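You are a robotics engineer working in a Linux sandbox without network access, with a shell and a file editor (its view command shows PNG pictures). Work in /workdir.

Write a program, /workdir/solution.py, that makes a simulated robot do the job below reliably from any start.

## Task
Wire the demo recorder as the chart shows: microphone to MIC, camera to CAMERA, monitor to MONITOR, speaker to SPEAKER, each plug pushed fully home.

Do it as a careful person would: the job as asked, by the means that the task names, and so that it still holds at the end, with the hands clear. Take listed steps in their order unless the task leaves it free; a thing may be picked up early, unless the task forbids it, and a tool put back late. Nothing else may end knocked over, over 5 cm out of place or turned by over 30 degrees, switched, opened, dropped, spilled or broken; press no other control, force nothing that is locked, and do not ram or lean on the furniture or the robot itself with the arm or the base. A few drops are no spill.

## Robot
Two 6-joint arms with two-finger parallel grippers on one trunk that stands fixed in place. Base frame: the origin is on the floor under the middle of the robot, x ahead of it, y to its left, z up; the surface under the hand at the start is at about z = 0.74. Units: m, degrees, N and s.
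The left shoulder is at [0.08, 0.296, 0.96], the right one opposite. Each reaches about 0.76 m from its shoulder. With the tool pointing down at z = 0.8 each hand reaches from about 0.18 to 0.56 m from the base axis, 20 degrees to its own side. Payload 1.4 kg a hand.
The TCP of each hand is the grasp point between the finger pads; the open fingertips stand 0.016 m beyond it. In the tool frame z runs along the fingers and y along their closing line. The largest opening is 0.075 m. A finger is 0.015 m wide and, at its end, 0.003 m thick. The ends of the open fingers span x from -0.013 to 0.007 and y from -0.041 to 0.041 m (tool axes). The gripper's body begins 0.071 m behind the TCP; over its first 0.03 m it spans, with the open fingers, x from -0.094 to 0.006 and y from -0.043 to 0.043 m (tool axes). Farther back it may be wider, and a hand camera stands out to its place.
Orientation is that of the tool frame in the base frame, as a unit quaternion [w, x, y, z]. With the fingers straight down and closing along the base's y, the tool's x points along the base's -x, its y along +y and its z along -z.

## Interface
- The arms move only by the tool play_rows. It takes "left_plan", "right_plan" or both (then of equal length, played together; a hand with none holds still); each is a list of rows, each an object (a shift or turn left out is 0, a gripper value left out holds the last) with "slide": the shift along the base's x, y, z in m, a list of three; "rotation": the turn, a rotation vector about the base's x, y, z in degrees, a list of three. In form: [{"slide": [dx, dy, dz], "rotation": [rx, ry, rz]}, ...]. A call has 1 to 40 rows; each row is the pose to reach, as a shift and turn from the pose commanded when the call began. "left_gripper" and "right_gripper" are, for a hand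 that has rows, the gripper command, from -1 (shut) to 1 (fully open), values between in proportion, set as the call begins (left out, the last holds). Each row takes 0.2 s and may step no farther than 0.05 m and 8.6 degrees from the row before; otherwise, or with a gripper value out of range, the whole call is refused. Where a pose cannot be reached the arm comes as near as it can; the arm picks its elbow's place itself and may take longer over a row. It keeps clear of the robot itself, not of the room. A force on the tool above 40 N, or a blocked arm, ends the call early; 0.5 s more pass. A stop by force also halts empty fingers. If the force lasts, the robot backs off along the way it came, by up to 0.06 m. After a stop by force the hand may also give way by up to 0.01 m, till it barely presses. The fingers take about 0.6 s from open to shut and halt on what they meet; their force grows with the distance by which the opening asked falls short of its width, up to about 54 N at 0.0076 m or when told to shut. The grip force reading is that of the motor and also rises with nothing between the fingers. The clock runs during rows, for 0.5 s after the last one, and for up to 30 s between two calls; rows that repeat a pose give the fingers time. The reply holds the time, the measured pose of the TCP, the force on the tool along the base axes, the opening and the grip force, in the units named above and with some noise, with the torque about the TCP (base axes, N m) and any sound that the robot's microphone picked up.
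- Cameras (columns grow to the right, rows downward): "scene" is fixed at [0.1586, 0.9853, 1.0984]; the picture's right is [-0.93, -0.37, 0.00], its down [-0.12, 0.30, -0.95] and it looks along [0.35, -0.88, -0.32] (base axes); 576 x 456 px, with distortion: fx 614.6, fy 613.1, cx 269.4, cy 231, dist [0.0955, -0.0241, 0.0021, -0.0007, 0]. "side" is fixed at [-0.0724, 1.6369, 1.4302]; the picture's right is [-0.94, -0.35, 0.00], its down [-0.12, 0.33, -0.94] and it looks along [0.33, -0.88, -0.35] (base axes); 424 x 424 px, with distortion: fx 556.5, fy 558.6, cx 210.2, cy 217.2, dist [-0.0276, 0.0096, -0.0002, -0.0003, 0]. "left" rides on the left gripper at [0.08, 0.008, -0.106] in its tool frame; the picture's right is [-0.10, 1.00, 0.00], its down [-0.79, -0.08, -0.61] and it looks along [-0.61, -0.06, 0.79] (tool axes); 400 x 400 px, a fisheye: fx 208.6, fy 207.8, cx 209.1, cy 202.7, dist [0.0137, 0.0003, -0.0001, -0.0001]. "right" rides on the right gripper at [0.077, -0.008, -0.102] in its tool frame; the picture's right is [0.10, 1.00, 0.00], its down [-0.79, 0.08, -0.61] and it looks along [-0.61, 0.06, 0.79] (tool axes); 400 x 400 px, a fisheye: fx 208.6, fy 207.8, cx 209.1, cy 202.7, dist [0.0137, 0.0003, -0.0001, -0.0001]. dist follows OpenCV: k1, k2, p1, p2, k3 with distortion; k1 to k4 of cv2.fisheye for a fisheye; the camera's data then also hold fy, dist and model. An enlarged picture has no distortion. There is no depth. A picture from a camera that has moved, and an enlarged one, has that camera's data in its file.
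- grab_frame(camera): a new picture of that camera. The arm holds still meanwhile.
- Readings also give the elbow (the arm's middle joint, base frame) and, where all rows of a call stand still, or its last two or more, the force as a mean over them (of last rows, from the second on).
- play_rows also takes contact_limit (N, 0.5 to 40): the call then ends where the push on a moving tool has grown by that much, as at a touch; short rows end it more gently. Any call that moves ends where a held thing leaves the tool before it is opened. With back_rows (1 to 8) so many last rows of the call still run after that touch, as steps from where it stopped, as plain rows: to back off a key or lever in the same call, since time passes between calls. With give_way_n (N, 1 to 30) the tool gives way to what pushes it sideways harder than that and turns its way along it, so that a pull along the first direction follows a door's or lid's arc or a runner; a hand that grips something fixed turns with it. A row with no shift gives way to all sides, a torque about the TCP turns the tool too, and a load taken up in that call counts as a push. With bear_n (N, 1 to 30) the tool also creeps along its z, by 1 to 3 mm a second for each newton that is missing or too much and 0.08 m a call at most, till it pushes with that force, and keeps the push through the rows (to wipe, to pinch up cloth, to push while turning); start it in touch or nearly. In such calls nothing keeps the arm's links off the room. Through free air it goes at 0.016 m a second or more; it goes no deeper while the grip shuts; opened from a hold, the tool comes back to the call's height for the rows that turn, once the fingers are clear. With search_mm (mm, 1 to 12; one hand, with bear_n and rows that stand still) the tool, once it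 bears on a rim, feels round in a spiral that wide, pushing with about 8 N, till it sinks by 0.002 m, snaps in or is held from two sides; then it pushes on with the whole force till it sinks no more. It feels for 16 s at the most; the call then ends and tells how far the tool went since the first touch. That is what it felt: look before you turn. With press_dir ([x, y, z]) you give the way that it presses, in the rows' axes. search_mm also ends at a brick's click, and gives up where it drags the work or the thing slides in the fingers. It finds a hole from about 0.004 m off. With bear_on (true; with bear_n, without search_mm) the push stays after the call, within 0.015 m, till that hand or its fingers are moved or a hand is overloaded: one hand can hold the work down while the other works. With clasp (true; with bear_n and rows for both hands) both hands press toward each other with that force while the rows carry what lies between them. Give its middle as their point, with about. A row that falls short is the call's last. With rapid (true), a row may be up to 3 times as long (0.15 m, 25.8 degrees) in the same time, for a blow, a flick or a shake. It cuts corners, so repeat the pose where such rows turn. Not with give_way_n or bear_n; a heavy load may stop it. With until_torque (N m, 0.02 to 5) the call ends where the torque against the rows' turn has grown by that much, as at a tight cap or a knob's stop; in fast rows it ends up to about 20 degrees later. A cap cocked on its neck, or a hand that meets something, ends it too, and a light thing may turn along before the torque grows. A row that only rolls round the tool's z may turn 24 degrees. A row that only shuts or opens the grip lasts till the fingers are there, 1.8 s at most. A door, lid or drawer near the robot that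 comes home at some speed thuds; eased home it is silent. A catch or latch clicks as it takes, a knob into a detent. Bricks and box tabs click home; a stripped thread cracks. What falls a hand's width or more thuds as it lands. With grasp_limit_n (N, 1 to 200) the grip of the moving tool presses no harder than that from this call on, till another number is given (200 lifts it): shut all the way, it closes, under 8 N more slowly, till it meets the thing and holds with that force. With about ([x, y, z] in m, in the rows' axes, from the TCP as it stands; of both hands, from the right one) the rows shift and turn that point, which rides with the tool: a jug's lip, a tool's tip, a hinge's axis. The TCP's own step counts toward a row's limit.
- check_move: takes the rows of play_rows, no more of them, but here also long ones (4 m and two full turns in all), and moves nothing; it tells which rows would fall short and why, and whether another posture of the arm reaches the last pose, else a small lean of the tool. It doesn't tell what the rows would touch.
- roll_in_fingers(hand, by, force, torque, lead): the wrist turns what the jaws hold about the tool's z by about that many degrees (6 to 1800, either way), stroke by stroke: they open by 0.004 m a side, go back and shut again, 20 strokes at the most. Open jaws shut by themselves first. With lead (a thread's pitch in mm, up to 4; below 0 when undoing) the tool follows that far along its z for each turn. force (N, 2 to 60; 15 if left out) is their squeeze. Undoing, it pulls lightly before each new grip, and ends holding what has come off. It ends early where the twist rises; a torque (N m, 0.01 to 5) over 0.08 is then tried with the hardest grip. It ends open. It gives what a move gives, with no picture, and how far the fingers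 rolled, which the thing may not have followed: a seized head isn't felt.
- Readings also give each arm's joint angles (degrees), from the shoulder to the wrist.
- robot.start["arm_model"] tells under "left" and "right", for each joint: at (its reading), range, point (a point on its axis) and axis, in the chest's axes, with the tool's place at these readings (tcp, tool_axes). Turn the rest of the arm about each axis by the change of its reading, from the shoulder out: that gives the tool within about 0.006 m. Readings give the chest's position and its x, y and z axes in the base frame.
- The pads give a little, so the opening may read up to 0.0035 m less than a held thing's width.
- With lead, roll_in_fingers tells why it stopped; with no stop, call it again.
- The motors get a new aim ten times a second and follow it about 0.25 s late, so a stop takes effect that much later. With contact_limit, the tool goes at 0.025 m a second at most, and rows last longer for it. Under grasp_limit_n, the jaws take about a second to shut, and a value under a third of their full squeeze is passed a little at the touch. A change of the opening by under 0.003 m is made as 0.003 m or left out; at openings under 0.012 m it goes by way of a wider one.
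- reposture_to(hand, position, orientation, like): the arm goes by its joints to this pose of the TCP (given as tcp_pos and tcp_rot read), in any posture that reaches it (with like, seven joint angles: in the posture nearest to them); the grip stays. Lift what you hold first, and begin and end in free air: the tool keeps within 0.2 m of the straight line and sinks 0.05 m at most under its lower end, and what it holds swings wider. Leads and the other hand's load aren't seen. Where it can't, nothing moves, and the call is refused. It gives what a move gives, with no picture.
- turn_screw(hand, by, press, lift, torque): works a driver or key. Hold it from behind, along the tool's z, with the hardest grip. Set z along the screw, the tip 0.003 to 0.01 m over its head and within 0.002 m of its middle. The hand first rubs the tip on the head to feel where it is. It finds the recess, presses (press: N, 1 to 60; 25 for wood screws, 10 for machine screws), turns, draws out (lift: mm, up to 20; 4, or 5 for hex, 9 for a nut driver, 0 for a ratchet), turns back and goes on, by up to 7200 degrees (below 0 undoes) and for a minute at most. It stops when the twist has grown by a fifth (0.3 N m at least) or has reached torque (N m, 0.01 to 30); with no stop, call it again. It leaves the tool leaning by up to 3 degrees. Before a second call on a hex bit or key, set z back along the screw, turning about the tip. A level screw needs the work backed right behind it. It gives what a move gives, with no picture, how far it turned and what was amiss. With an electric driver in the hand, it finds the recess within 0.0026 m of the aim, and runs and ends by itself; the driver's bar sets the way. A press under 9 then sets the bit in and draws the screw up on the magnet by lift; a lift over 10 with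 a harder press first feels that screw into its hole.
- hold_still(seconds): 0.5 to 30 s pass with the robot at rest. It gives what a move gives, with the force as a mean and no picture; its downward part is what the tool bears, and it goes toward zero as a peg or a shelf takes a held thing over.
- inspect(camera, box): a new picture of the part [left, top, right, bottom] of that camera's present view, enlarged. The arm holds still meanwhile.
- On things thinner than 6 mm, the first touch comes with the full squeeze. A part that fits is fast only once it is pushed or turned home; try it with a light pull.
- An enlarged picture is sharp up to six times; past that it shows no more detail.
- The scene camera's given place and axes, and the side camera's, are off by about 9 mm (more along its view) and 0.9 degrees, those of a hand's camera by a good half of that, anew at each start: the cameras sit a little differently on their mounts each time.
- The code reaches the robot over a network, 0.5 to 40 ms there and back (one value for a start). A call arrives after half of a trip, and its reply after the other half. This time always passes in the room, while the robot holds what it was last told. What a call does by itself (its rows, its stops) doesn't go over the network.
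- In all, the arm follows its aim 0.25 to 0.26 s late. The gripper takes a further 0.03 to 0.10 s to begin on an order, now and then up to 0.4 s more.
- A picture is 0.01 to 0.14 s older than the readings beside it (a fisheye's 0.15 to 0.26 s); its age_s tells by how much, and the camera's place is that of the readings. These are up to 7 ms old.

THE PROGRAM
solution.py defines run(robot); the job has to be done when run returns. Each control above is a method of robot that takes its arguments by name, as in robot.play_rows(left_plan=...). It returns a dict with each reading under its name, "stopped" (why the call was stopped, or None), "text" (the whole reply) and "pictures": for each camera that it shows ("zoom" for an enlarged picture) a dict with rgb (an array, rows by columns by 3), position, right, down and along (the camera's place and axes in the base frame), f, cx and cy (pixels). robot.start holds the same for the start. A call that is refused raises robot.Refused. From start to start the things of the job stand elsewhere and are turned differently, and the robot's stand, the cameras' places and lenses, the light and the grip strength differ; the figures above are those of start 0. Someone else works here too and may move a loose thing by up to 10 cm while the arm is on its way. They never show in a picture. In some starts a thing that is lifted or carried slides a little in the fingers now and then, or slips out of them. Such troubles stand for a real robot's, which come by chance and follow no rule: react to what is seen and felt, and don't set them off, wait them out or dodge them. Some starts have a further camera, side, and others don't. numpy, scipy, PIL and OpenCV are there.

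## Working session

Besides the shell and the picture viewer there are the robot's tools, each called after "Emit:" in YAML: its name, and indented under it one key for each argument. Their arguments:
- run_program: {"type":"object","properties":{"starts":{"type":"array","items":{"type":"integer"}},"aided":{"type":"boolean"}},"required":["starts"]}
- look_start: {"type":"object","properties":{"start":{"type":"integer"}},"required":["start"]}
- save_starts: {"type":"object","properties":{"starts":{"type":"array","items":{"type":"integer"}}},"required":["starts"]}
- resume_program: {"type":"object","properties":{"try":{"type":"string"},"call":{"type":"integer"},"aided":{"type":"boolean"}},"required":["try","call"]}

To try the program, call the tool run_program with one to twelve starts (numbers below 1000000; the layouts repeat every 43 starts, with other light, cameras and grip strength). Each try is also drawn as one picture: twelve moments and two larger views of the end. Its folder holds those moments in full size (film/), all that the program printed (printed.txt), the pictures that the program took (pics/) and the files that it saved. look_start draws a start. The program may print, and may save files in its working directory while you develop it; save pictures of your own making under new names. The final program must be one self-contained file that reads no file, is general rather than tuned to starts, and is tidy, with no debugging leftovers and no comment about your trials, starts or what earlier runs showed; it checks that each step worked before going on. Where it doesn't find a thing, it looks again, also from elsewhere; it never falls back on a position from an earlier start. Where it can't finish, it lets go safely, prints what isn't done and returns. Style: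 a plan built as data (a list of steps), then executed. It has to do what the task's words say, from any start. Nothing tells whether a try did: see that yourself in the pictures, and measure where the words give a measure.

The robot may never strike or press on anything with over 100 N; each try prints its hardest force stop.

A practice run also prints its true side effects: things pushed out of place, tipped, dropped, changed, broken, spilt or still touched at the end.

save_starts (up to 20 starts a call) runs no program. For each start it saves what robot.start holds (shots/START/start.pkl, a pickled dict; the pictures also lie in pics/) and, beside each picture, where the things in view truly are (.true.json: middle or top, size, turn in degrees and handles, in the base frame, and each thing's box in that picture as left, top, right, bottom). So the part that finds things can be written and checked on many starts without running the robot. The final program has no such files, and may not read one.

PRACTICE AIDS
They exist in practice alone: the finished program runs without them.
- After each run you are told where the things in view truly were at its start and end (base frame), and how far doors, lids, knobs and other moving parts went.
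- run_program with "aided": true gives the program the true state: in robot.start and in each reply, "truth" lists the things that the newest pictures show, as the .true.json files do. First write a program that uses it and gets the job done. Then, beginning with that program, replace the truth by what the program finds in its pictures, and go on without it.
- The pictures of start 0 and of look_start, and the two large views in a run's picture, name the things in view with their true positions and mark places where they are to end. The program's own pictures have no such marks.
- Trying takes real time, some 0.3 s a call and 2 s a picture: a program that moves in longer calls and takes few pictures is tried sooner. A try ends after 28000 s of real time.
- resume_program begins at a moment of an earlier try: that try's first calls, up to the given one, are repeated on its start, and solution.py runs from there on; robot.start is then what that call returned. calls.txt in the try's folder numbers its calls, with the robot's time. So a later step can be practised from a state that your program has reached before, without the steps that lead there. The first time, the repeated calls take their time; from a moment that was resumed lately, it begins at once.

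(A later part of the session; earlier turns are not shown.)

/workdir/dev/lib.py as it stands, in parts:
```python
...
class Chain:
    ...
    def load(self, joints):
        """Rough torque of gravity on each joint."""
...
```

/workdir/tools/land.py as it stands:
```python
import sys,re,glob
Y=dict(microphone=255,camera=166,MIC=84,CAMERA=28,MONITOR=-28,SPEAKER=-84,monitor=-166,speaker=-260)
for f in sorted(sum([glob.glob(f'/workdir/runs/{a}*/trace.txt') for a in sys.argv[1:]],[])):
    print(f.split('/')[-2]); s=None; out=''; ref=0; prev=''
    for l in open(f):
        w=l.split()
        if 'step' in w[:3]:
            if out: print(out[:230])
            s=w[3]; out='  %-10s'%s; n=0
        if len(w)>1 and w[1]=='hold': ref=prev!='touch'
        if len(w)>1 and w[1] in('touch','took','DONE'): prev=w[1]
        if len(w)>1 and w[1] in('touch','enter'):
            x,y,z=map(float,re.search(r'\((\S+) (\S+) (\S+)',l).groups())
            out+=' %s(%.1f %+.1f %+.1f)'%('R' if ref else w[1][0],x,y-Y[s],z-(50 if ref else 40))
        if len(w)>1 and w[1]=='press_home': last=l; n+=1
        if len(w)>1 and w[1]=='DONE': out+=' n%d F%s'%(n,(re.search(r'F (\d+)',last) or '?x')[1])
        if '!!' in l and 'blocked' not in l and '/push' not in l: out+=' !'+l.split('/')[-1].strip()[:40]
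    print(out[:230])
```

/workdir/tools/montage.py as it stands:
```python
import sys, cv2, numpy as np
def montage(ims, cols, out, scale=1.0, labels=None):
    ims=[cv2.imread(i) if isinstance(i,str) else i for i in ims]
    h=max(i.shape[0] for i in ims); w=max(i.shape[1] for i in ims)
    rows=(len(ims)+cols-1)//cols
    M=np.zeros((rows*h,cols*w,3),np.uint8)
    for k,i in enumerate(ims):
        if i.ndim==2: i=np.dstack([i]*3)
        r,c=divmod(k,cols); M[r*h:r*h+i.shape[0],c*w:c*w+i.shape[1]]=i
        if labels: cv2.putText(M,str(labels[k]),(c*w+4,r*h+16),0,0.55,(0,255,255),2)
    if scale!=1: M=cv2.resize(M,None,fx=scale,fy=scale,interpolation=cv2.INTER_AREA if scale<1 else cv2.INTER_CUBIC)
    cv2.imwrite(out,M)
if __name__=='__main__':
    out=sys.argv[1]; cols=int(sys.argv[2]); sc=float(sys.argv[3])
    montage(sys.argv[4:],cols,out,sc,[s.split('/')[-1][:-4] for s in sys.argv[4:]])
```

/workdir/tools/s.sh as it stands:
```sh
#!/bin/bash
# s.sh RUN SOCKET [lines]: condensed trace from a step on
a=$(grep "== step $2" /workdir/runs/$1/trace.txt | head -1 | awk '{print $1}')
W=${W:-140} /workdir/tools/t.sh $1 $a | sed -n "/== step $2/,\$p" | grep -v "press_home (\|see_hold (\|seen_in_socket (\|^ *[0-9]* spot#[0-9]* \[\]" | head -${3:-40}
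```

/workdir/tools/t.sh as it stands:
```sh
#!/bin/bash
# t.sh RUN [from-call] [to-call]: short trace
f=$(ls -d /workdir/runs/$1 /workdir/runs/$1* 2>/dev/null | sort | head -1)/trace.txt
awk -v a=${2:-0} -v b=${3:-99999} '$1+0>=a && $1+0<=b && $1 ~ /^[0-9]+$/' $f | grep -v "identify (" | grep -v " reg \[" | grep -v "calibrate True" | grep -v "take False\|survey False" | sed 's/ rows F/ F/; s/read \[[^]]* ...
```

```bash
cd /workdir && ls runs | grep 026; ls runs/026_start4306; python3 tools/land.py 026 | cut -c1-220
```

```text
026_start4304
026_start4306
026_start4309
026_start4318
026_start4319
026_start4321
026_start4322
026_start4325
026_start4330
026_start4334
026_start4337
026_start4341
calls.txt
film
film.png
keep.pkl
log.pkl
pics
printed.txt
snap_CAMERA.pkl
snap_MIC.pkl
snap_MONITOR.pkl
snap_SPEAKER.pkl
snap_cal_left.pkl
snap_cal_right.pkl
snap_camera.pkl
snap_microphone.pkl
snap_monitor.pkl
snap_speaker.pkl
solution.py
trace.txt
026_start4304
  MIC        R(-1.5 -1.2 -2.3) t(5.9 +0.8 +1.2) n10 F18
  microphone R(-1.4 +0.3 -1.4) t(2.7 +0.3 +1.7) e(5.5 +0.2 +2.1) n12 F20
  CAMERA     R(2.9 +0.5 +1.4) t(0.1 -1.8 -1.0) e(0.3 +1.2 -1.8) t(1.8 +1.0 +2.9) n6 F15
  camera     R(2.0 -1.1 +1.6) t(1.2 -0.3 +1.6) n5 F15
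  MONITOR    R(2.2 -0.9 +0.4) t(1.6 +0.4 +0.1) n7 F18
  monitor    R(3.3 -2.4 +0.2) t(1.5 +0.1 +1.0) n6 F15
  SPEAKER    R(1.3 -0.5 -0.3) t(4.2 +0.6 +0.2) n6 F15
  speaker    R(1.9 +1.0 +1.9) t(1.6 +0.8 +1.7) e(2.4 +0.4 +0.9) n10 Fx
026_start4306
  MIC        R(-0.1 +1.0 -1.7) t(7.4 +0.2 +1.3) n10 F25
  microphone R(-0.1 +0.1 -1.1) t(5.8 +0.0 +0.9) n13 F20
  CAMERA     R(3.1 -0.6 +1.7) t(2.2 -0.2 +0.9) n5 F15
  camera     R(2.5 -1.0 +1.0) t(1.7 -0.5 +1.0) n5 F15
  MONITOR    R(3.1 -1.8 +1.1) t(1.8 +0.1 +1.0) n5 F18
  monitor    R(-0.3 -0.3 -0.3) t(1.8 +0.5 +0.3) n5 F15
  SPEAKER    R(-0.5 -0.5 -0.6) t(4.3 +0.2 +0.2) n6 F15
  speaker    R(0.4 +1.5 -0.1) t(1.6 +0.3 +0.3) e(2.9 +0.5 +0.3) !let_go the plug did not snap home
026_start4309
  MIC        R(-0.3 +0.8 -1.1) t(8.3 -1.0 +1.0) n9 F18
  microphone R(-0.0 -0.5 -3.0) t(6.5 -0.1 +2.3) n9 F15
  CAMERA     R(1.7 -0.4 +0.3) t(2.2 +0.1 +0.9) n4 F11
  camera     R(1.8 -0.8 +0.4) t(2.4 -0.1 +0.6) n5 F15
  MONITOR    R(1.4 -0.4 -0.4) t(1.1 -0.7 -0.4) n5 F15
  monitor    R(2.3 -1.4 +1.4) t(1.9 +0.6 +0.5) n5 F15
  SPEAKER    R(-1.3 +0.1 -1.6) t(4.0 +0.2 +1.1) n5 F11
  speaker    R(-0.4 +0.2 +0.2) t(3.8 +0.0 +0.2) n6 F18
026_start4318
  MIC        R(-1.2 -0.8 -0.5) t(4.6 -0.7 +1.6) n11 F18
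  microphone R(-0.9 -0.8 -1.0) t(3.1 -0.6 +1.4) n8 F15
  CAMERA     R(1.7 -0.6 +0.5) t(2.3 +0.1 +1.0) n4 F11
  camera     R(2.5 -1.2 +0.7) t(1.8 +0.2 +0.8) n5 F15
  MONITOR    R(2.7 -1.0 +0.1) t(1.7 +0.8 +0.7) n5 F15
  monitor    R(1.4 +0.7 +1.4) t(2.0 +0.0 +0.5) n5 F15
  SPEAKER    R(0.0 +0.3 +0.0) t(2.9 +0.3 +0.6) n10 F25
  speaker    R(-0.4 -1.2 -0.8) t(2.3 +0.3 +1.2) n10 F20
026_start4319
  MIC        R(-1.8 +0.6 -0.7) t(8.1 +0.4 +1.6) n10 F20
  microphone R(0.2 -0.2 -0.2) t(6.6 -0.3 +0.9) n11 Fx
  CAMERA     R(2.4 -0.3 -0.3) t(0.3 +2.5 +0.0) t(0.3 -2.8 +1.3) e(1.1 -0.2 +0.3) t(1.8 +0.6 +0.5) n5 F15
  camera     !take something lies under the fingers !take something lies under the fingers R(2.6 +0.2 +3.0) t(0.9 -0.5 +1.4) e(1.2 -0.3 +1.4) n4 F11
  MONITOR    R(2.8 -0.2 +0.3) t(1.6 +0.4 +0.8) n6 F18
  monitor    R(2.6 -0.1 +2.2) t(2.2 -0.3 +0.4) n5 F15
  SPEAKER    R(1.3 +0.2 -0.5) t(3.1 +0.6 +0.7) n9 F20
  speaker    R(0.4 +1.7 +0.0) t(2.9 +0.2 +0.1) n10 Fx
026_start4321
  MIC        R(-2.7 +0.5 -1.5) t(4.2 -0.1 +1.5) n12 Fx
  microphone R(-0.3 +0.2 -2.5) t(6.7 -0.3 +1.1) n10 F18
  CAMERA     R(2.0 -0.4 +0.8) t(1.5 +0.8 -0.1) n4 F15
  camera     R(1.7 -0.3 -0.6) t(1.0 -0.4 +0.0) e(1.3 -0.3 +0.0) n5 F18
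  MONITOR    R(3.4 -1.4 +1.3) t(1.8 +0.3 +0.3) n7 F20
  monitor    R(1.8 -1.2 +1.5) t(1.9 -0.2 -0.1) n6 F18
  SPEAKER    R(1.5 -1.3 +0.4) t(3.9 +0.1 +0.6) n6 F15
  speaker    R(1.0 +0.8 +0.4) t(2.5 +0.3 +0.7) n8 F20
026_start4322
  MIC        R(-0.3 +2.3 -1.9) t(6.0 +0.1 +0.7) n9 F20
  microphone R(-0.1 +0.3 -1.5) t(3.8 -0.7 +0.8) n8 F15
  CAMERA     R(3.4 +1.4 +1.9) t(1.2 +0.6 +0.5) n4 F15
  camera     R(-0.1 +1.0 -0.8) t(2.2 -0.6 +1.1) n4 F15
  MONITOR    R(2.4 -2.6 +2.3) t(1.3 -0.2 +1.3) n4 F15
  monitor    R(2.1 +1.3 -0.2) t(2.3 -0.2 +1.1) n4 F15
  SPEAKER    R(1.5 -1.9 -1.3) t(3.1 +0.2 +1.0) n7 F18
  speaker    !take the fingers did not get the plug R(0.2 +0.0 +1.2) t(3.7 +0.4 +0.5) n8 Fx
026_start4325
  MIC        R(-0.0 -0.1 +0.5) t(8.6 +0.2 +0.9) n9 F15
  microphone !take the fingers did not get the plug !go the left arm was stopped: stopped in  R(1.1 +0.6 +1.9) t(5.5 -0.2 +0.8) n11 Fx
  CAMERA     !take the fingers did not get the plug !take the fingers did not get the plug !take the fingers did not get the plug !take the fingers did not get the plug !take the fingers did not get the plug !take the fi
  MONITOR    R(3.0 -1.8 +0.5) t(1.4 +0.2 +0.8) n7 F20
  monitor    R(2.2 +1.4 +1.3) t(1.7 +0.9 +1.9) n13 Fx
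  SPEAKER    R(3.3 +1.3 +1.3) t(2.9 +0.2 +1.2) n8 F20
  speaker    R(0.3 -2.0 -0.2) t(3.6 +0.4 +0.4) n6 F11
026_start4330
  MIC        R(-0.3 +2.2 -2.3) t(5.3 -0.1 +1.1) n8 F15
  microphone R(0.7 -1.0 -0.4) t(5.6 -0.2 +1.1) n9 F20
  CAMERA     R(3.0 +1.4 +0.8) t(0.5 +1.0 +0.7) e(1.5 +0.8 +0.5) n7 F20
  camera     R(1.4 -1.8 -1.1) t(1.1 -0.6 +1.1) e(1.4 -0.5 +1.1) n5 F15
  MONITOR    R(3.8 -0.7 +1.5) t(1.8 +0.1 +0.7) n5 F15
  monitor    R(1.1 -0.2 +0.3) t(1.6 +0.4 +0.5) n5 F15
  SPEAKER    R(-0.4 +1.1 -0.7) t(3.6 +0.3 +1.1) n8 F20
  speaker    R(0.0 -0.1 -0.9) t(3.4 +0.3 +0.6) n9 Fx
026_start4334
  MIC        R(-0.5 +0.3 -1.6) t(7.4 +0.4 +1.2) n7 F15
  microphone R(0.2 +0.6 -1.4) t(-0.6 +0.2 -0.2) e(8.8 +0.1 +3.7) n7 F20
  CAMERA     R(2.0 -0.9 +1.0) t(1.1 +1.4 +0.4) n5 F15
  camera     R(2.3 -0.9 +1.3) t(1.6 +0.5 +1.0) n5 F15
  MONITOR    R(2.9 -1.1 +1.3) t(0.9 +0.1 +0.5) e(1.1 +0.0 +0.4) n5 F15
  monitor    R(-1.0 -0.3 -0.4) t(1.9 +0.4 +0.4) n5 F15
  SPEAKER    R(-0.3 +0.3 -0.4) t(3.3 +0.0 +0.5) n6 F15
  speaker    R(0.2 +0.6 +0.5) t(3.3 +0.3 +0.3) n7 F18
026_start4337
  MIC        R(1.3 -0.1 -0.1) t(5.4 +0.2 +0.7) n7 F15
  microphone R(-1.8 +0.1 -1.1) t(6.6 +0.3 +1.1) n11 Fx
  CAMERA     !find_plug no loose grey plug was found !take the fingers did not get the plug !take the fingers did not get the plug !find_plug no loose grey plug was found !find_plug no loose grey plug was found !find_plu
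  MONITOR    R(2.4 -4.0 -0.6) t(0.2 +2.2 +0.1) e(0.3 +3.4 +0.3) t(0.3 -0.9 +1.3) e(1.7 +0.3 +0.9) n5 F15
  monitor    R(3.2 +0.2 +2.0) t(1.4 +0.4 +0.7) n5 F15
  SPEAKER    R(-0.1 +0.9 -0.2) t(4.5 +0.3 +0.7) n4 F11
  speaker    R(-1.4 +1.1 -1.0) t(3.0 +0.7 +0.4) n5 F15
026_start4341
  MIC        R(-0.3 -1.3 -0.9) t(7.3 -0.3 +1.2) n10 F18
  microphone R(1.3 -1.3 +0.0) t(5.5 -0.3 +1.7) n10 F18
  CAMERA     R(2.3 +0.3 -0.1) t(1.2 -0.4 +0.4) n5 F15
  camera     R(-0.9 -0.1 -1.0) t(1.8 -0.4 +1.0) n5 F15
  MONITOR    !take something lies under the fingers R(2.1 -0.3 +0.0) t(1.3 +0.0 +0.2) n5 F15
  monitor    R(1.5 +0.8 +0.0) t(2.0 -0.1 +0.5) n6 F18
  SPEAKER    R(0.5 -1.5 -0.1) t(3.3 +0.7 +1.2) n8 F25
  speaker    R(-0.6 +0.0 -0.6) t(4.0 +0.5 +0.5) n5 F15
```

```bash
cd /workdir && sed -n '/== step speaker/,$p' runs/026_start4306/trace.txt | grep -v "see_hold (\|seen_in_socket (\|identify (" | cut -c1-200 | head -90
```

```text
 448 == step speaker
 450   spot#122 [('0.91', '-160 -243 -110')]
 451  plug (-159.7 -242.4 6.3 | -108.9 1.3 -0.0)
 454   fit#125 take (-160.4 -243.5 6.3 | -109.3 1.6 -0.0) q 0.96 rel (1.3 -0.3 0.1 | -0.4 0.3 -0.0)
 457  took at (-159.7 -242.4 4.4 | 71.1 24.0 0.0) w 11.1
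 461  laid (-110.0 -242.5 65.5 | 129.7 24.1 0.4)
 463   spot#126 [('0.93', '-106 -235 -80')]
 464  plug (-106.0 -234.9 6.2 | -78.7 1.2 0.1)
 467   fit#129 take (-106.6 -234.6 6.3 | -79.2 0.4 0.1) q 0.96 rel (-0.5 -0.5 0.1 | -0.5 -0.8 0.0)
 470  took at (-107.2 -229.1 6.4 | -78.7 0.0 0.0) w 10.9
 472  hold (6.3 0.1 -0.5 | -0.3 -0.7 -0.1)
 479   touch (0.4 -258.5 49.9 | 0.3 0.7 0.0) F 4 f [-9.  0.  2.] w 10.9 from [-3.4  0.2 -0.9]
 480  hold (6.0 0.1 -0.3 | -0.2 -0.7 -0.1)
 487   touch (1.6 -259.7 40.3 | 0.4 0.1 0.1) F 4 f [-6.  1. -1.] w 10.9 from [-2.3  2.  -0.2]
 489   enter (2.9 -259.5 40.3 | 0.3 -0.3 0.2) F 4 f [-2. -0.  1.] w 10.9
 491   press_home (3.3 -259.7 40.0 | 0.2 0.2 0.2) F 4 f [-8. -0.  1.] w 10.9
 493   press_home (4.4 -259.4 39.9 | 0.1 0.3 0.2) F 7 f [-10.  -1.  -1.] w 10.9
 495   press_home (7.4 -259.7 40.3 | 0.1 -0.0 0.0) F 11 f [-12.  -1.  -3.] w 10.9
 497   press_home (8.1 -259.5 40.0 | -0.0 0.3 -0.1) F 11 f [-17.  -2.  -1.] w 10.9
 499   press_home (8.6 -259.7 40.2 | 0.4 0.4 -0.2) F 15 f [-19.  -0.  -1.] w 10.9
 501   press_home (9.7 -259.6 40.4 | 0.2 0.3 0.2) F 18 f [-22.   1.  -2.] w 10.9
 503   press_home (11.6 -259.6 40.4 | 0.0 -0.1 0.0) F 20 f [-21.  -1.  -4.] w 10.9
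 505   press_home (14.1 -259.5 40.1 | -0.2 -0.2 0.0) F 20 f [-24.   1.  -2.] w 10.9
 507   press_home (13.8 -259.5 40.2 | -0.1 0.0 0.1) F 20 f [-26.   2.   0.] w 10.9
 508    [play_rows] stopped in row 6 (right hand): the arm was blocked; the commanded pose is now the measured one
 508 !! connect/attempt/insert/press_home/push the right arm was stopped: stopped in row 6 (right hand): the arm was blocked; the commanded pose is now the measured one
 509   press_home (14.4 -259.8 40.5 | -0.0 0.2 0.3) 
 510    [play_rows] stopped in row 9 (right hand): the arm was blocked; the commanded pose is now the measured one
 510 !! connect/attempt/insert/press_home/push the right arm was stopped: stopped in row 9 (right hand): the arm was blocked; the commanded pose is now the measured one
 511   press_home (14.8 -259.7 40.2 | 0.1 0.8 0.3) 
 512    [play_rows] stopped in row 9 (right hand): the arm was blocked; the commanded pose is now the measured one
 512 !! connect/attempt/insert/press_home/push the right arm was stopped: stopped in row 9 (right hand): the arm was blocked; the commanded pose is now the measured one
 513   press_home (14.4 -259.7 40.3 | 0.0 0.8 0.1) 
 514    [play_rows] stopped in row 8 (right hand): the arm was blocked; the commanded pose is now the measured one
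 514 !! connect/attempt/insert/press_home/push the right arm was stopped: stopped in row 8 (right hand): the arm was blocked; the commanded pose is now the measured one
 515   press_home (14.4 -259.6 39.8 | 0.2 1.1 0.1) 
 516    [play_rows] stopped in row 9 (right hand): the arm was blocked; the commanded pose is now the measured one
 516 !! connect/attempt/insert/press_home/push the right arm was stopped: stopped in row 9 (right hand): the arm was blocked; the commanded pose is now the measured one
 517   press_home (14.8 -259.5 40.5 | 0.1 0.9 0.3) 
 520 !! connect/attempt/insert/let_go the plug did not snap home
 520  recover w 28.1
 527  in socket (-15.2 -259.6 40.2 | 0.2 -1.0 -0.0)
 534   push_again (15.0 -259.3 40.7 | 0.1 -0.3 0.0) 
 536   press_home (15.1 -259.3 40.7 | -0.1 0.2 -0.0) F 4 f [-9.  1.  2.] w 10.9
 538   press_home (15.2 -259.9 40.7 | 0.2 0.2 0.3) F 7 f [-15.   2.   4.] w 10.9
 540   press_home (15.1 -259.6 40.9 | 0.3 0.2 0.3) F 11 f [-19.   0.   4.] w 10.9
 542   press_home (15.1 -259.5 40.9 | -0.1 0.2 0.2) F 15 f [-23.  -1.   5.] w 10.9
 544   press_home (15.0 -259.9 40.4 | 0.1 0.4 -0.1) F 18 f [-24.  -1.   2.] w 10.9
 546   press_home (15.1 -259.7 39.8 | 0.1 0.4 -0.2) F 20 f [-26.  -0.   4.] w 10.9
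 547    [play_rows] stopped in row 5 (right hand): the arm was blocked; the commanded pose is now the measured one
 547 !! connect/attempt/push_again/press_home/push the right arm was stopped: stopped in row 5 (right hand): the arm was blocked; the commanded pose is now the measured one
 548   press_home (15.8 -259.6 40.3 | 0.2 0.4 -0.1) 
 549    [play_rows] stopped in row 10 (right hand): the arm was blocked; the commanded pose is now the measured one
 549 !! connect/attempt/push_again/press_home/push the right arm was stopped: stopped in row 10 (right hand): the arm was blocked; the commanded pose is now the measured one
 550   press_home (15.5 -259.6 39.7 | 0.1 1.5 -0.1) 
 551    [play_rows] stopped in row 9 (right hand): the arm was blocked; the commanded pose is now the measured one
 551 !! connect/attempt/push_again/press_home/push the right arm was stopped: stopped in row 9 (right hand): the arm was blocked; the commanded pose is now the measured one
 552   press_home (15.5 -259.3 40.1 | 0.1 1.3 -0.0) 
 553    [play_rows] stopped in row 10 (right hand): the arm was blocked; the commanded pose is now the measured one
 553 !! connect/attempt/push_again/press_home/push the right arm was stopped: stopped in row 10 (right hand): the arm was blocked; the commanded pose is now the measured one
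 554   press_home (15.9 -259.7 40.4 | 0.1 1.3 0.0) 
 555    [play_rows] stopped in row 9 (right hand): the arm was blocked; the commanded pose is now the measured one
 555 !! connect/attempt/push_again/press_home/push the right arm was stopped: stopped in row 9 (right hand): the arm was blocked; the commanded pose is now the measured one
 556   press_home (16.4 -259.7 40.8 | 0.1 1.2 0.0) 
 559 !! connect/attempt/push_again/let_go the plug did not snap home
 559  recover w 28.1
 566  in socket (-15.0 -259.5 40.1 | 0.0 -0.8 -0.0)
 573   push_again (14.3 -259.4 39.8 | 0.1 -0.4 -0.2) 
 575   press_home (14.4 -259.2 39.8 | 0.1 0.3 -0.2) F 4 f [-10.   0.   4.] w 10.9
 577   press_home (13.9 -259.4 40.1 | 0.1 0.5 -0.0) F 7 f [-13.   1.   3.] w 10.9
 579   press_home (14.2 -259.4 39.8 | 0.2 0.4 0.2) F 11 f [-18.   1.   2.] w 10.9
 581   press_home (14.3 -259.2 39.6 | -0.1 0.4 0.4) F 15 f [-22.   2.   4.] w 10.9
 583   press_home (14.3 -259.6 39.5 | -0.1 0.5 0.4) F 18 f [-26.   1.   4.] w 10.9
 585   press_home (14.6 -259.7 39.3 | 0.1 0.5 0.3) F 20 f [-28.   0.   5.] w 10.9
 586    [play_rows] stopped in row 5 (right hand): the arm was blocked; the commanded pose is now the measured one
 586 !! connect/attempt/push_again/press_home/push the right arm was stopped: stopped in row 5 (right hand): the arm was blocked; the commanded pose is now the measured one
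 587   press_home (14.7 -259.5 39.5 | 0.1 0.5 -0.2) 
 588    [play_rows] stopped in row 10 (right hand): the arm was blocked; the commanded pose is now the measured one
 588 !! connect/attempt/push_again/press_home/push the right arm was stopped: stopped in row 10 (right hand): the arm was blocked; the commanded pose is now the measured one
 589   press_home (15.0 -259.6 40.1 | 0.1 0.7 0.2) 
 590    [play_rows] stopped in row 9 (right hand): the arm was blocked; the commanded pose is now the measured one
 590 !! connect/attempt/push_again/press_home/push the right arm was stopped: stopped in row 9 (right hand): the arm was blocked; the commanded pose is now the measured one
 591   press_home (15.0 -259.7 40.0 | 0.1 0.7 0.1) 
 592    [play_rows] stopped in row 9 (right hand): the arm was blocked; the commanded pose is now the measured one
 592 !! connect/attempt/push_again/press_home/push the right arm was stopped: stopped in row 9 (right hand): the arm was blocked; the commanded pose is now the measured one
 593   press_home (15.3 -259.5 39.2 | 0.0 1.7 0.2) 
 594    [play_rows] stopped in row 9 (right hand): the arm was blocked; the commanded pose is now the measured one
 594 !! connect/attempt/push_again/press_home/push the right arm was stopped: stopped in row 9 (right hand): the arm was blocked; the commanded pose is now the measured one
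 595   press_home (15.0 -259.5 39.1 | 0.1 1.6 0.2) 
 598 !! connect/attempt/push_again/let_go the plug did not snap home
```

```bash
cd /workdir && python3 - <<'E'
import pickle
L=pickle.load(open('runs/026_start4306/log.pkl','rb'))
for i,l in enumerate(L):
    if l is None: continue
    t=l[2].get('text','')
    if 'heard' in t or 'snap' in t: print(i+1,l[0],[x for x in t.split('\n') if 'heard' in x])
print(L[504][2].keys())
print(L[503][2]['text'])
print(L[504][2]['text'])
E
cat runs/026_start4306/printed.txt; sed -n 495,512p runs/026_start4306/calls.txt | cut -c1-150; ls runs/026_start4306/film
```

```text
78 play_rows ['heard: snap']
136 play_rows ['heard: snap']
191 play_rows ['heard: snap']
246 play_rows ['heard: snap']
342 play_rows ['heard: snap']
384 play_rows ['heard: snap']
441 play_rows ['heard: snap']
dict_keys(['stopped', 'text', 'taken'])
clock: 792.2
left_tcp_pos: [0.2959, 0.4678, 0.9618]
left_tcp_rot: [-0.006, -0.158, 0.987, -0.01]
left_force: [-0.7, 0.1, -0.6]
left_mean force: [0.03, -0.12, 0.16]
left_moment: [-0.01, 0.01, 0.0]
left_width: 0.075
left_finger_force: 0.0
left_joint angles: [-33.6, 14.1, 0.0, 92.9, 74.0, 89.2, -15.4]
left_elbow: [0.1302, 0.347, 1.2159]
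right_tcp_pos: [0.4284, -0.2754, 0.8047]
right_tcp_rot: [0.315, 0.021, 0.949, 0.009]
right_force: [-24.2, 1.0, -1.9]
right_mean force: [-24.49, 1.58, -1.88]
right_moment: [0.0, 0.07, 0.03]
right_width: 0.0109
right_finger_force: 50.7
right_joint angles: [4.1, 16.4, 0.0, 136.2, -9.4, 92.2, 5.8]
right_elbow: [0.1538, -0.293, 1.2128]
right joints allow a turn about the tool's z of: [110.0, -120.0]
chest position: [-0.0003, 0.0001, 0.9599]
chest axes: [[1.0, 0.0, 0.0004], [0.0, 1.0, 0.0], [-0.0004, 0.0, 1.0]]
taken
Not done: green plug in speaker: the plug did not snap home
495 776.9 s grab_frame
496 778.2 s play_rows
497 778.2 s grab_frame
498 781.7 s play_rows
499 781.7 s grab_frame
500 785.2 s play_rows
501 785.2 s grab_frame
502 788.7 s play_rows
503 788.8 s grab_frame
504 792.2 s play_rows
505 792.3 s grab_frame
506 795.8 s play_rows
507 795.8 s grab_frame
508 797.5 s play_rows
509 797.5 s grab_frame
510 799.9 s play_rows
511 800.0 s grab_frame
512 802.3 s play_rows
00_0s.png
01_43s.png
02_83s.png
03_119s.png
04_170s.png
05_238s.png
06_376s.png
07_528s.png
08_699s.png
09_820s.png
10_960s.png
11_1086s.png
```

```bash
cd /workdir && python3 - <<'E'
import pickle,glob,re
# per step: depth reading at snap, depth before; look for snaps on all runs
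for d in sorted(glob.glob('runs/02[456]_start*')):
    try: T=open(d+'/trace.txt').read().split('\n')
    except: continue
    out=[];last=[];step=None
    for i,l in enumerate(T):
        m=re.search(r'== step (\w+)',l)
        if m: step=m.group(1); last=[]
        m=re.search(r'press_home \(([-\d.]+)',l)
        if m: last.append(float(m.group(1)))
        if 'snap' in l and 'heard' in l:
            nxt=[re.search(r'press_home \(([-\d.]+)',x) for x in T[i:i+4]]
            nxt=[float(x.group(1)) for x in nxt if x][:1]
            if step in('SPEAKER','speaker'): out.append('%s %s>%s'%(step[:2],last[-3:],nxt))
    print(d[5:],*out)
E
```

```text
024_start0 SP [8.9, 9.8, 10.0]>[14.0] sp [8.4, 8.2, 9.1]>[12.3]
024_start1 SP [8.2, 9.8, 11.6]>[13.8] sp [8.0, 9.5, 9.7]>[13.6]
024_start2 SP [8.7, 9.2, 9.6]>[13.8] sp [7.9, 8.0, 9.4]>[14.4]
024_start3 SP [8.4, 8.2, 10.3]>[12.2] sp [8.8, 10.2, 10.3]>[14.0]
025_start11 SP [8.4, 9.5, 10.0]>[14.2] sp [7.6, 7.5, 8.6]>[14.3]
025_start12 SP [8.9, 9.6, 11.9]>[14.1] sp [8.5, 9.4, 10.4]>[13.9]
025_start13 SP [8.0, 8.8, 9.4]>[13.8] sp [8.7, 9.4, 10.3]>[14.1]
025_start2 SP [9.0, 9.6, 11.0]>[14.0] sp [9.2, 9.7, 10.1]>[14.5]
025_start4
025_start5 SP [8.1, 9.0, 12.2]>[14.1] sp [9.2, 9.4, 9.5]>[14.0]
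025_start6 SP [7.4, 8.6, 9.6]>[14.7]
025_start7 SP [7.7, 8.5, 9.5]>[12.6] sp [8.0, 8.4, 11.3]>[13.7]
025_start8 SP [9.1, 9.5, 10.3]>[14.0] sp [9.2, 10.1, 11.4]>[13.9]
025_start9
026_start4304 SP [8.6, 9.6, 11.7]>[13.7] sp [9.8, 9.9, 10.5]>[15.0]
026_start4306 SP [8.7, 10.2, 10.3]>[14.0]
026_start4309 SP [8.6, 8.3, 10.0]>[13.6] sp [8.7, 9.3, 10.1]>[14.5]
026_start4318 SP [9.6, 9.7, 10.1]>[14.1] sp [11.0, 10.6, 12.4]>[14.5]
026_start4319 SP [9.2, 9.6, 10.8]>[13.8] sp [9.0, 9.0, 9.8]>[13.9]
026_start4321 SP [8.2, 9.5, 9.7]>[13.4] sp [8.4, 9.2, 9.4]>[13.8]
026_start4322 SP [7.6, 9.1, 9.2]>[14.1] sp [9.1, 9.3, 10.4]>[14.2]
026_start4325 SP [9.2, 9.4, 9.5]>[14.0] sp [7.8, 9.3, 9.8]>[13.9]
026_start4330 SP [8.8, 9.4, 10.4]>[14.0] sp [9.5, 9.8, 10.8]>[14.9]
026_start4334 SP [8.0, 9.3, 9.6]>[13.7] sp [8.1, 8.7, 9.8]>[13.9]
026_start4337 SP [8.0, 8.4, 9.1]>[13.7] sp [7.6, 8.3, 8.9]>[13.5]
026_start4341 SP [9.0, 9.6, 9.4]>[13.3] sp [8.0, 8.2, 8.9]>[11.5]
```

```bash
cd /workdir && python3 - <<'E'
import glob,re,collections
import numpy as np
D=collections.defaultdict(list)
for d in sorted(glob.glob('runs/02[56]_start*')):
    T=open(d+'/trace.txt').read().split('\n'); done=None; q=0
    for l in T:
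        m=re.search(r'DONE (\w+)',l)
        if m: done=m.group(1); q=0
        m=re.search(r'seen_in_socket .* q ([\d.]+)',l)
        if m: q=max(q,float(m.group(1)))
        m=re.search(r'in socket (None|\(([-\d.]+))',l)
        if m and done: D[done].append((float(m.group(2)) if m.group(2) else np.nan,q)); done=None
for k,v in D.items(): v=np.array(v); print(k,np.sort(v[:,0]),'q',np.sort(v[:,1])[:4])
E
W=170 tools/s.sh 026_start4325 MIC 75
```

```text
MIC [-16.9 -16.5 -15.8 -15.8 -15.8 -15.6 -15.5 -15.5 -15.4 -15.4 -15.4 -15.4
 -15.3 -15.3 -15.3 -15.3 -15.3 -15.3 -15.2 -15.2 -15.2 -15.1] q [0.93 0.94 0.94 0.94]
microphone [-18.  -16.7 -16.4 -16.  -15.9 -15.7 -15.6 -15.6 -15.6 -15.6 -15.5 -15.4
 -15.4 -15.3 -15.3 -15.3 -15.3 -15.3 -15.2 -15.1 -15.  -14.9] q [0.95 0.95 0.95 0.95]
CAMERA [-15.8 -15.8 -15.7 -15.6 -15.5 -15.5 -15.5 -15.4 -15.4 -15.4 -15.3 -15.2
 -15.2 -15.  -14.9 -14.9 -14.9 -14.9 -14.8 -14.5] q [0.88 0.89 0.9  0.91]
camera [-20.6 -17.5 -16.9 -16.5 -16.1 -16.  -15.9 -15.8 -15.6 -15.6 -15.6 -15.4
 -15.4 -15.4 -15.2 -15.1 -15.1 -15.  -14.8 -14.7] q [0.68 0.68 0.69 0.72]
MONITOR [-17.4 -17.2 -16.6 -16.4 -16.3 -16.  -16.  -15.9 -15.8 -15.7 -15.6 -15.5
 -15.4 -15.4 -15.4 -15.3 -15.2 -15.2 -15.1 -15.1 -14.9 -14.8] q [0.8  0.84 0.84 0.85]
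monitor [-16.7 -16.3 -15.9 -15.9 -15.6 -15.5 -15.5 -15.5 -15.4 -15.4 -15.4 -15.3
 -15.3 -15.3 -15.3 -15.2 -15.2 -15.2 -15.  -15.  -14.9 -14.6] q [0.83 0.85 0.85 0.85]
SPEAKER [-16.  -15.7 -15.6 -15.5 -15.4 -15.4 -15.4 -15.3 -15.2 -15.2 -15.2 -15.2
 -15.1 -15.  -15.  -15.  -14.9 -14.8 -14.7 -14.7] q [0.94 0.96 0.96 0.96]
speaker [-16.1 -15.8 -15.4 -15.4 -15.4 -15.3 -15.2 -15.2 -15.2 -15.2 -15.2 -15.2
 -15.1 -15.1 -15.1 -14.9 -14.7 -14.7] q [0.93 0.94 0.94 0.94]
 0 == step MIC
 0 rows ['(510.0 55.0 740.0 | -3.0 0.0 0.0)', '(510.0 40.0 740.0 | 9.0 0.0 0.0)', '(515.0 65.0 740.0 | -15.0 0.0 0.0)', '(505.0 30.0 740.0 | 21.0 0.0 0.0)']
 2 reg#0 find_devices True [10.3 32.2 -6.3 -0.3 1.1 -3.2]
 8 tips True [ 3.2 -3.2 -5.7 -0.3 -0.2 0. ]
 18 calibrated left row (516.6 28.2 754.7 | 0.2 -2.0 -0.1)
 20 spot#8 [('0.95', '1 380 170'), ('0.45', '59 383 -160')]
 21 plug (0.6 380.7 7.4 | 169.7 0.1 -0.2)
 22 spot#11 [('0.67', '-17 311 -140')]
 22 in the way False
 25 fit#12 take (0.3 379.8 7.6 | 169.6 0.7 -0.1) q 0.95 rel (0.1 1.0 0.1 | -0.2 0.5 0.0)
 28 took at (0.6 380.7 4.4 | -10.3 24.0 0.0) w 13.7
 32 laid (-131.8 219.5 62.8 | 109.4 23.7 0.5)
 34 spot#13 [('0.97', '-129 218 -100')]
 35 plug (-128.6 218.2 7.5 | -98.7 1.5 -0.3)
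 38 fit#16 take (-128.7 218.2 7.7 | -99.6 0.6 -0.4) q 0.94 rel (-0.0 -0.1 0.1 | -0.8 -0.9 -0.0)
 41 took at (-127.7 224.1 6.4 | -98.7 0.0 0.0) w 13.7
 43 hold (6.5 -0.3 1.1 | -0.1 -1.1 -0.0)
 50 touch (-0.0 83.9 50.5 | 0.1 0.2 -0.0) F 4 f [-10. 2. 2.] w 13.7 from [-3.2 -1.6 -0.3]
 51 hold (6.5 -0.3 1.1 | -0.1 -1.1 0.0)
 58 touch (8.6 84.2 40.9 | 0.3 -0.0 -0.3) F 4 f [-7. 2. -1.] w 13.7 from [-3.6 -0.1 -0.7]
 75 [play_rows] heard: snap
 79 DONE MIC
 82 in socket (-15.4 84.1 40.2 | -0.1 -0.9 -0.1)
 82 == step microphone
 88 spot#34 [('0.68', '-27 280 70')]
 90 spot#35 [('0.65', '-27 281 70')]
 91 plug (-26.0 278.4 7.5 | 61.9 1.7 0.1)
 94 fit#38 take (-26.6 278.4 7.6 | 63.2 1.3 0.1) q 0.80 rel (-0.3 0.6 0.0 | 1.2 -0.4 -0.0)
 97 !! connect/attempt/turn_round/take the fingers did not get the plug
 97 recover w 1.6
 103 spot#40 [('0.66', '-26 280 80')]
 104 plug (-25.4 278.1 7.9 | 71.8 1.7 -0.1)
 107 fit#43 take (-27.1 276.7 8.0 | 74.0 1.0 -0.0) q 0.90 rel (-1.9 1.2 0.0 | 2.2 -0.7 -0.0)
 110 took at (-27.3 272.4 8.5 | 71.8 -10.0 -12.0) w 13.7
 111 [play_rows] stopped in row 17 (left hand): the held thing left the tool; 
 111 !! connect/attempt/turn_round/go  stopped in row 17 (left hand): the held thing left the tool; 
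 111 recover w 0.0
 117 spot#45 [('0.82', '-82 264 60'), ('0.41', '-121 208 60')]
 118 plug (-81.3 263.1 7.6 | 57.1 1.1 -0.3)
 121 fit#48 take (-82.1 262.2 7.7 | 57.1 0.6 -0.3) q 0.82 rel (-1.2 0.1 0.0 | 0.0 -0.4 -0.0)
 124 took at (-84.6 258.1 6.4 | 57.1 0.0 0.0) w 13.7
 126 hold (7.2 0.2 0.7 | 1.0 -4.1 0.1)
 133 touch (1.1 255.6 51.9 | 0.0 0.0 0.3) F 4 f [-8. -1. 1.] w 13.7 from [-2.6 -1.1 0.2]
 134 hold (6.2 0.2 0.9 | 0.5 -1.4 0.0)
 141 touch (5.5 254.8 40.8 | -0.2 -0.4 0.5) F 4 f [-6. 1. -1.] w 13.7 from [-2.7 -0.6 -0.4]
 160 [play_rows] stopped in row 14 (left hand): the arm was blocked; 
 160 !! connect/attempt/insert/press_home/push  stopped in row 14 (left hand): the arm was blocked; 
 162 [play_rows] heard: snap | stopped in row 9 (left hand): the arm was blocked; 
 162 !! connect/attempt/insert/press_home/push  stopped in row 9 (left hand): the arm was blocked; 
 166 DONE microphone
 169 in socket (-15.0 255.2 40.0 | 0.0 -1.5 -0.2)
 169 == step CAMERA
 171 spot#64 [('0.90', '69 395 80'), ('0.47', '-84 183 -90')]
 173 spot#65 [('0.94', '-88 170 -100')]
 174 plug (-87.8 172.7 5.2 | -103.7 0.0 -0.3)
 177 fit#68 take (-90.6 172.5 5.3 | -109.9 -0.2 -0.8) q 0.42 rel (0.9 -2.6 0.0 | -6.1 -0.2 -0.5)
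 180 !! connect/attempt/take the fingers did not get the plug
 180 recover w 11.3
 189 spot#70 [('0.94', '-86 169 -100')]
 190 plug (-86.2 169.5 6.4 | -102.0 1.2 0.3)
 193 fit#73 take (-88.7 169.5 6.3 | -95.7 1.9 0.4) q 0.43 rel (0.6 -2.5 -0.1 | 6.3 0.8 -0.0)
 196 !! connect/attempt/take the fingers did not get the plug
 196 recover w 11.7
 205 spot#75 [('0.95', '-89 172 -100')]
 206 plug (-87.9 174.7 5.4 | -101.7 1.5 -0.6)
 209 fit#78 take (-90.3 175.5 5.5 | -109.7 1.5 -1.3) q 0.48 rel (-0.3 -2.5 -0.0 | -8.0 0.1 -0.4)
 212 !! connect/attempt/take the fingers did not get the plug
 212 recover w 11.3
 221 spot#80 [('0.95', '-89 172 -100')]
 222 plug (-87.8 174.7 5.5 | -103.7 1.4 -1.1)
 225 fit#83 take (-90.0 175.6 5.6 | -110.9 0.9 -1.8) q 0.39 rel (-0.4 -2.3 0.0 | -7.2 -0.4 -0.5)
 228 !! connect/attempt/take the fingers did not get the plug
 228 recover w 11.7
 237 spot#85 [('0.96', '-87 172 -100')]
 238 plug (-87.6 173.4 5.8 | -102.1 1.3 -0.9)
```

```bash
cd /workdir && cat dev/v.py | head -50; python3 dev/v.py 026_start4325 4 0.8 8 11 13 34 38 64 65 66 67 68 69 70
```

```text
# v.py run [tags or indices...] : montage of kept pictures with fitted plugs
from k import *
L={'red':RED,'grey':GREY,'black':BLACK,'green':GREEN}
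K=load(sys.argv[1]); sel=sys.argv[4:]; ims=[]; lab=[]
def want(i,k):
    for s in sel:
        if '-' in s and s[0].isdigit():
            a,b=s.split('-')
            if int(a)<=i<=int(b): return True
        elif s==k['tag'] or s==str(i): return True
    return not sel
for i,k in enumerate(K):
    if not want(i,k): continue
    im=bgr(k['v'])
    if k.get('P') is not None:
        o=draw_plug(im.copy(),k['v'],L[k['lead']],k['P']); im=cv2.addWeighted(im,0.5,o,0.5,0)
    ims.append(cv2.resize(im,None,fx=400/im.shape[1],fy=400/im.shape[1],interpolation=cv2.INTER_AREA) if k['tag'] in('scene','side') else im[::-1,::-1]); lab.append(f"{i} {k['tag']}")
montage(ims,int(sys.argv[2]),'/workdir/out/m1.png',float(sys.argv[3]),lab); print(len(K),len(ims))
174 12
```

View /workdir/out/m1.png

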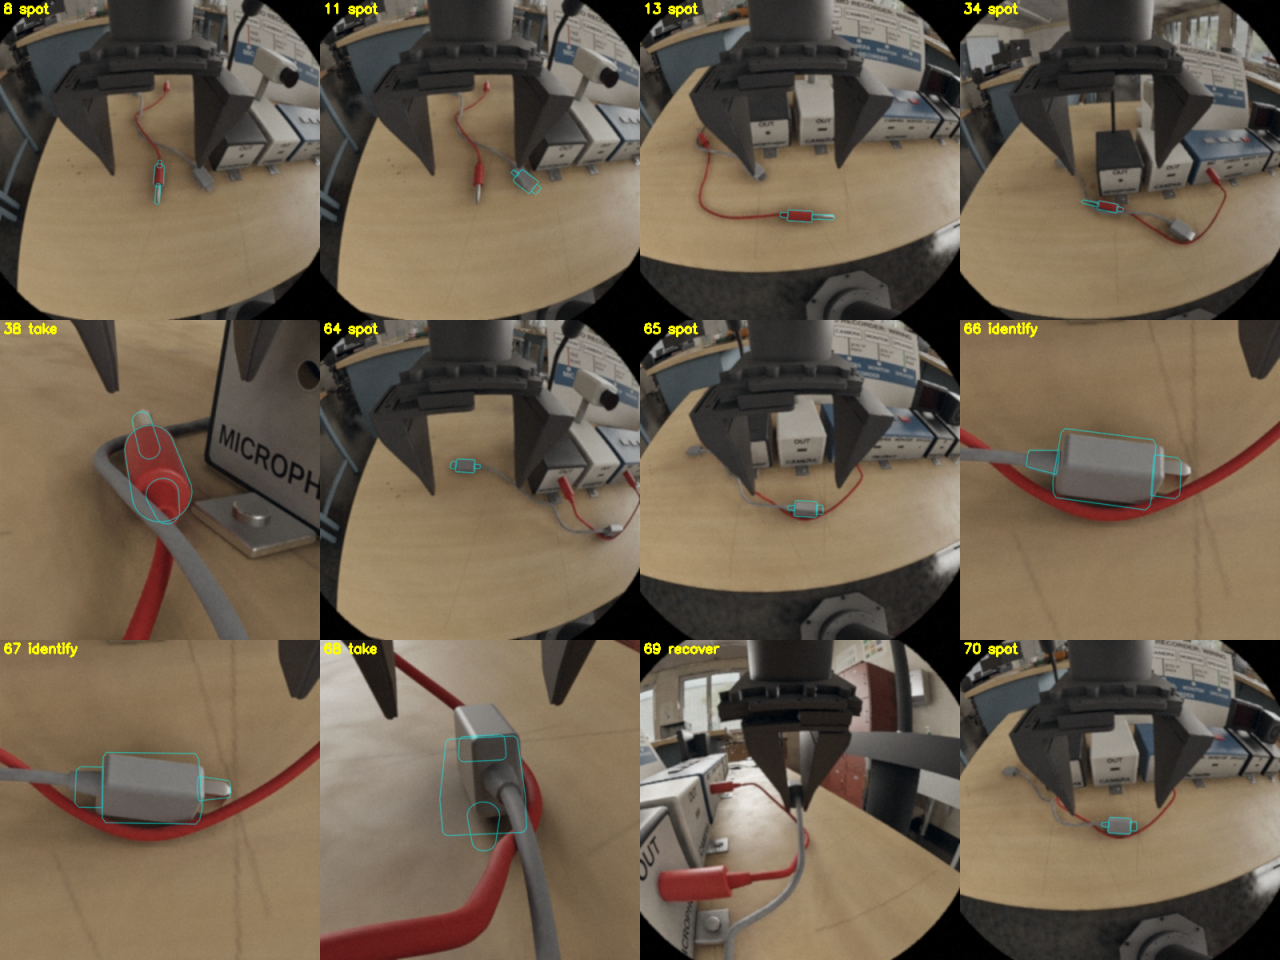

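```bash
cd /workdir && W=170 tools/s.sh 026_start4337 MIC 22; W=170 tools/s.sh 026_start4337 CAMERA 40; cat tools/film.py; ls runs/026_start4337/film
```

```text
 0 == step MIC
 0 rows ['(425.0 145.0 740.0 | -3.0 0.0 0.0)', '(425.0 130.0 740.0 | 9.0 0.0 0.0)', '(430.0 155.0 740.0 | -15.0 0.0 0.0)', '(420.0 120.0 740.0 | 21.0 0.0 0.0)']
 2 reg#0 find_devices True [-19. 12.4 0.8 -0.1 -1.2 -5.1]
 8 tips True [-3.5 -3. -3.9 0. -0.1 -0. ]
 18 calibrated left row (459.0 144.5 741.5 | 2.1 0.2 0.0)
 20 spot#8 [('0.77', '5 405 180')]
 21 plug (5.9 406.0 7.8 | 176.2 2.3 -0.1)
 22 in the way True
 24 spot#11 [('0.93', '-89 304 -150')]
 26 spot#12 [('0.93', '-88 305 -150')]
 27 plug (-88.0 305.8 5.3 | -153.0 -1.0 -0.1)
 30 fit#15 take (-87.0 306.0 5.2 | -153.1 -1.4 0.0) q 0.97 rel (-1.0 0.3 -0.1 | -0.1 -0.4 0.1)
 33 took at (-88.0 305.8 4.4 | 27.0 24.0 -0.0) w 19.9
 38 laid aside (-128.7 529.3 64.5 | 7.8 24.3 0.2)
 40 spot#16 [('0.85', '-122 533 10')]
 42 spot#17 [('0.95', '5 405 180')]
 43 plug (4.8 405.0 8.3 | 176.3 3.1 -0.1)
 46 fit#20 take (4.7 405.3 8.3 | 176.5 3.4 0.1) q 0.95 rel (0.1 -0.2 0.1 | 0.2 0.3 0.1)
 49 took at (4.8 405.0 4.4 | -3.7 24.0 0.0) w 13.7
 53 laid (-136.1 220.8 64.7 | 126.0 24.4 0.5)
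 55 spot#21 [('0.98', '-136 217 -80'), ('0.82', '-74 423 -130')]
 56 plug (-136.1 217.9 7.6 | -78.2 2.1 0.0)
 153 == step CAMERA
 155 spot#59 [('0.89', '-127 530 -170')]
 156 plug (-124.0 531.9 5.9 | -174.9 -0.1 -2.6)
 159 fit#62 take (-121.6 531.8 5.9 | -174.9 0.3 -2.6) q 0.69 rel (-2.4 0.4 0.1 | 0.1 0.3 -0.0)
 162 took at (-124.0 531.9 4.4 | 5.1 24.0 -0.0) w 22.0
 166 laid (-128.9 336.8 65.2 | 130.1 17.8 -1.5)
 168 spot#63 [('0.74', '-120 551 -90')]
 170 spot#65 [('0.75', '-125 540 -90')]
 173 spot#68 [('0.51', '-121 543 -90')]
 175 spot#70 [('0.74', '-125 542 -90')]
 180 spot#74 [('0.62', '-126 543 -90')]
 182 spot#76 [('0.77', '-123 542 -90')]
 189 !! connect/attempt/find_plug no loose grey plug was found
 189 recover w 74.5
 195 spot#83 [('0.76', '-121 555 -80')]
 197 spot#85 [('0.74', '-126 540 -90')]
 200 spot#88 [('0.48', '-121 542 -90')]
 202 spot#90 [('0.75', '-125 540 -90')]
 203 plug (-122.6 538.9 4.7 | 92.8 -0.2 -0.6)
 206 fit#94 take (-123.6 543.9 4.5 | 94.7 0.2 -0.4) q 0.51 rel (5.1 0.7 -0.3 | 1.9 0.4 0.2)
 209 !! connect/attempt/take the fingers did not get the plug
 209 recover w 11.6
 218 spot#97 [('0.78', '-117 546 -80')]
 221 spot#100 [('0.50', '-119 548 -90')]
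 223 spot#102 [('0.74', '-120 547 -80')]
 224 plug (-119.1 544.8 4.6 | 100.3 -0.5 -0.5)
 227 fit#106 take (-117.9 549.1 4.8 | 100.8 -0.5 -0.5) q 0.37 rel (4.0 -2.0 0.1 | 0.5 0.0 0.0)
 230 !! connect/attempt/take the fingers did not get the plug
 230 recover w 11.6
 239 spot#109 [('0.79', '-114 561 -70')]
 246 spot#114 [('0.65', '-115 565 -70')]
 248 spot#115 [('0.88', '-112 561 -70')]
 255 !! connect/attempt/find_plug no loose grey plug was found
 255 recover w 74.5
 261 spot#122 [('0.76', '-115 564 -70')]
 268 spot#127 [('0.67', '-115 566 -70')]
 270 spot#128 [('0.87', '-112 562 -70')]
 277 !! connect/attempt/find_plug no loose grey plug was found
 277 recover w 74.5
 283 spot#135 [('0.76', '-115 563 -70')]
# film.py RUN idx... : selected film moments, large
import sys,glob,cv2; sys.path.insert(0,'/workdir/tools')
from montage import montage
f=sorted(glob.glob(f'/workdir/runs/{sys.argv[1]}/film/*.png')); print([x.split('/')[-1] for x in f])
sel=[f[int(i)] for i in sys.argv[2:]]
montage([cv2.imread(x) for x in sel],3,'/workdir/out/m1.png',0.75,[x.split('/')[-1] for x in sel])
00_0s.png
01_38s.png
02_69s.png
03_107s.png
04_159s.png
05_228s.png
06_291s.png
07_408s.png
08_581s.png
09_759s.png
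10_842s.png
11_963s.png
```

```bash
cd /workdir && python3 dev/v.py 026_start4337 4 0.8 8 12 16 17 21 59 60 62 63 65 66 94
```

```text
222 12
```

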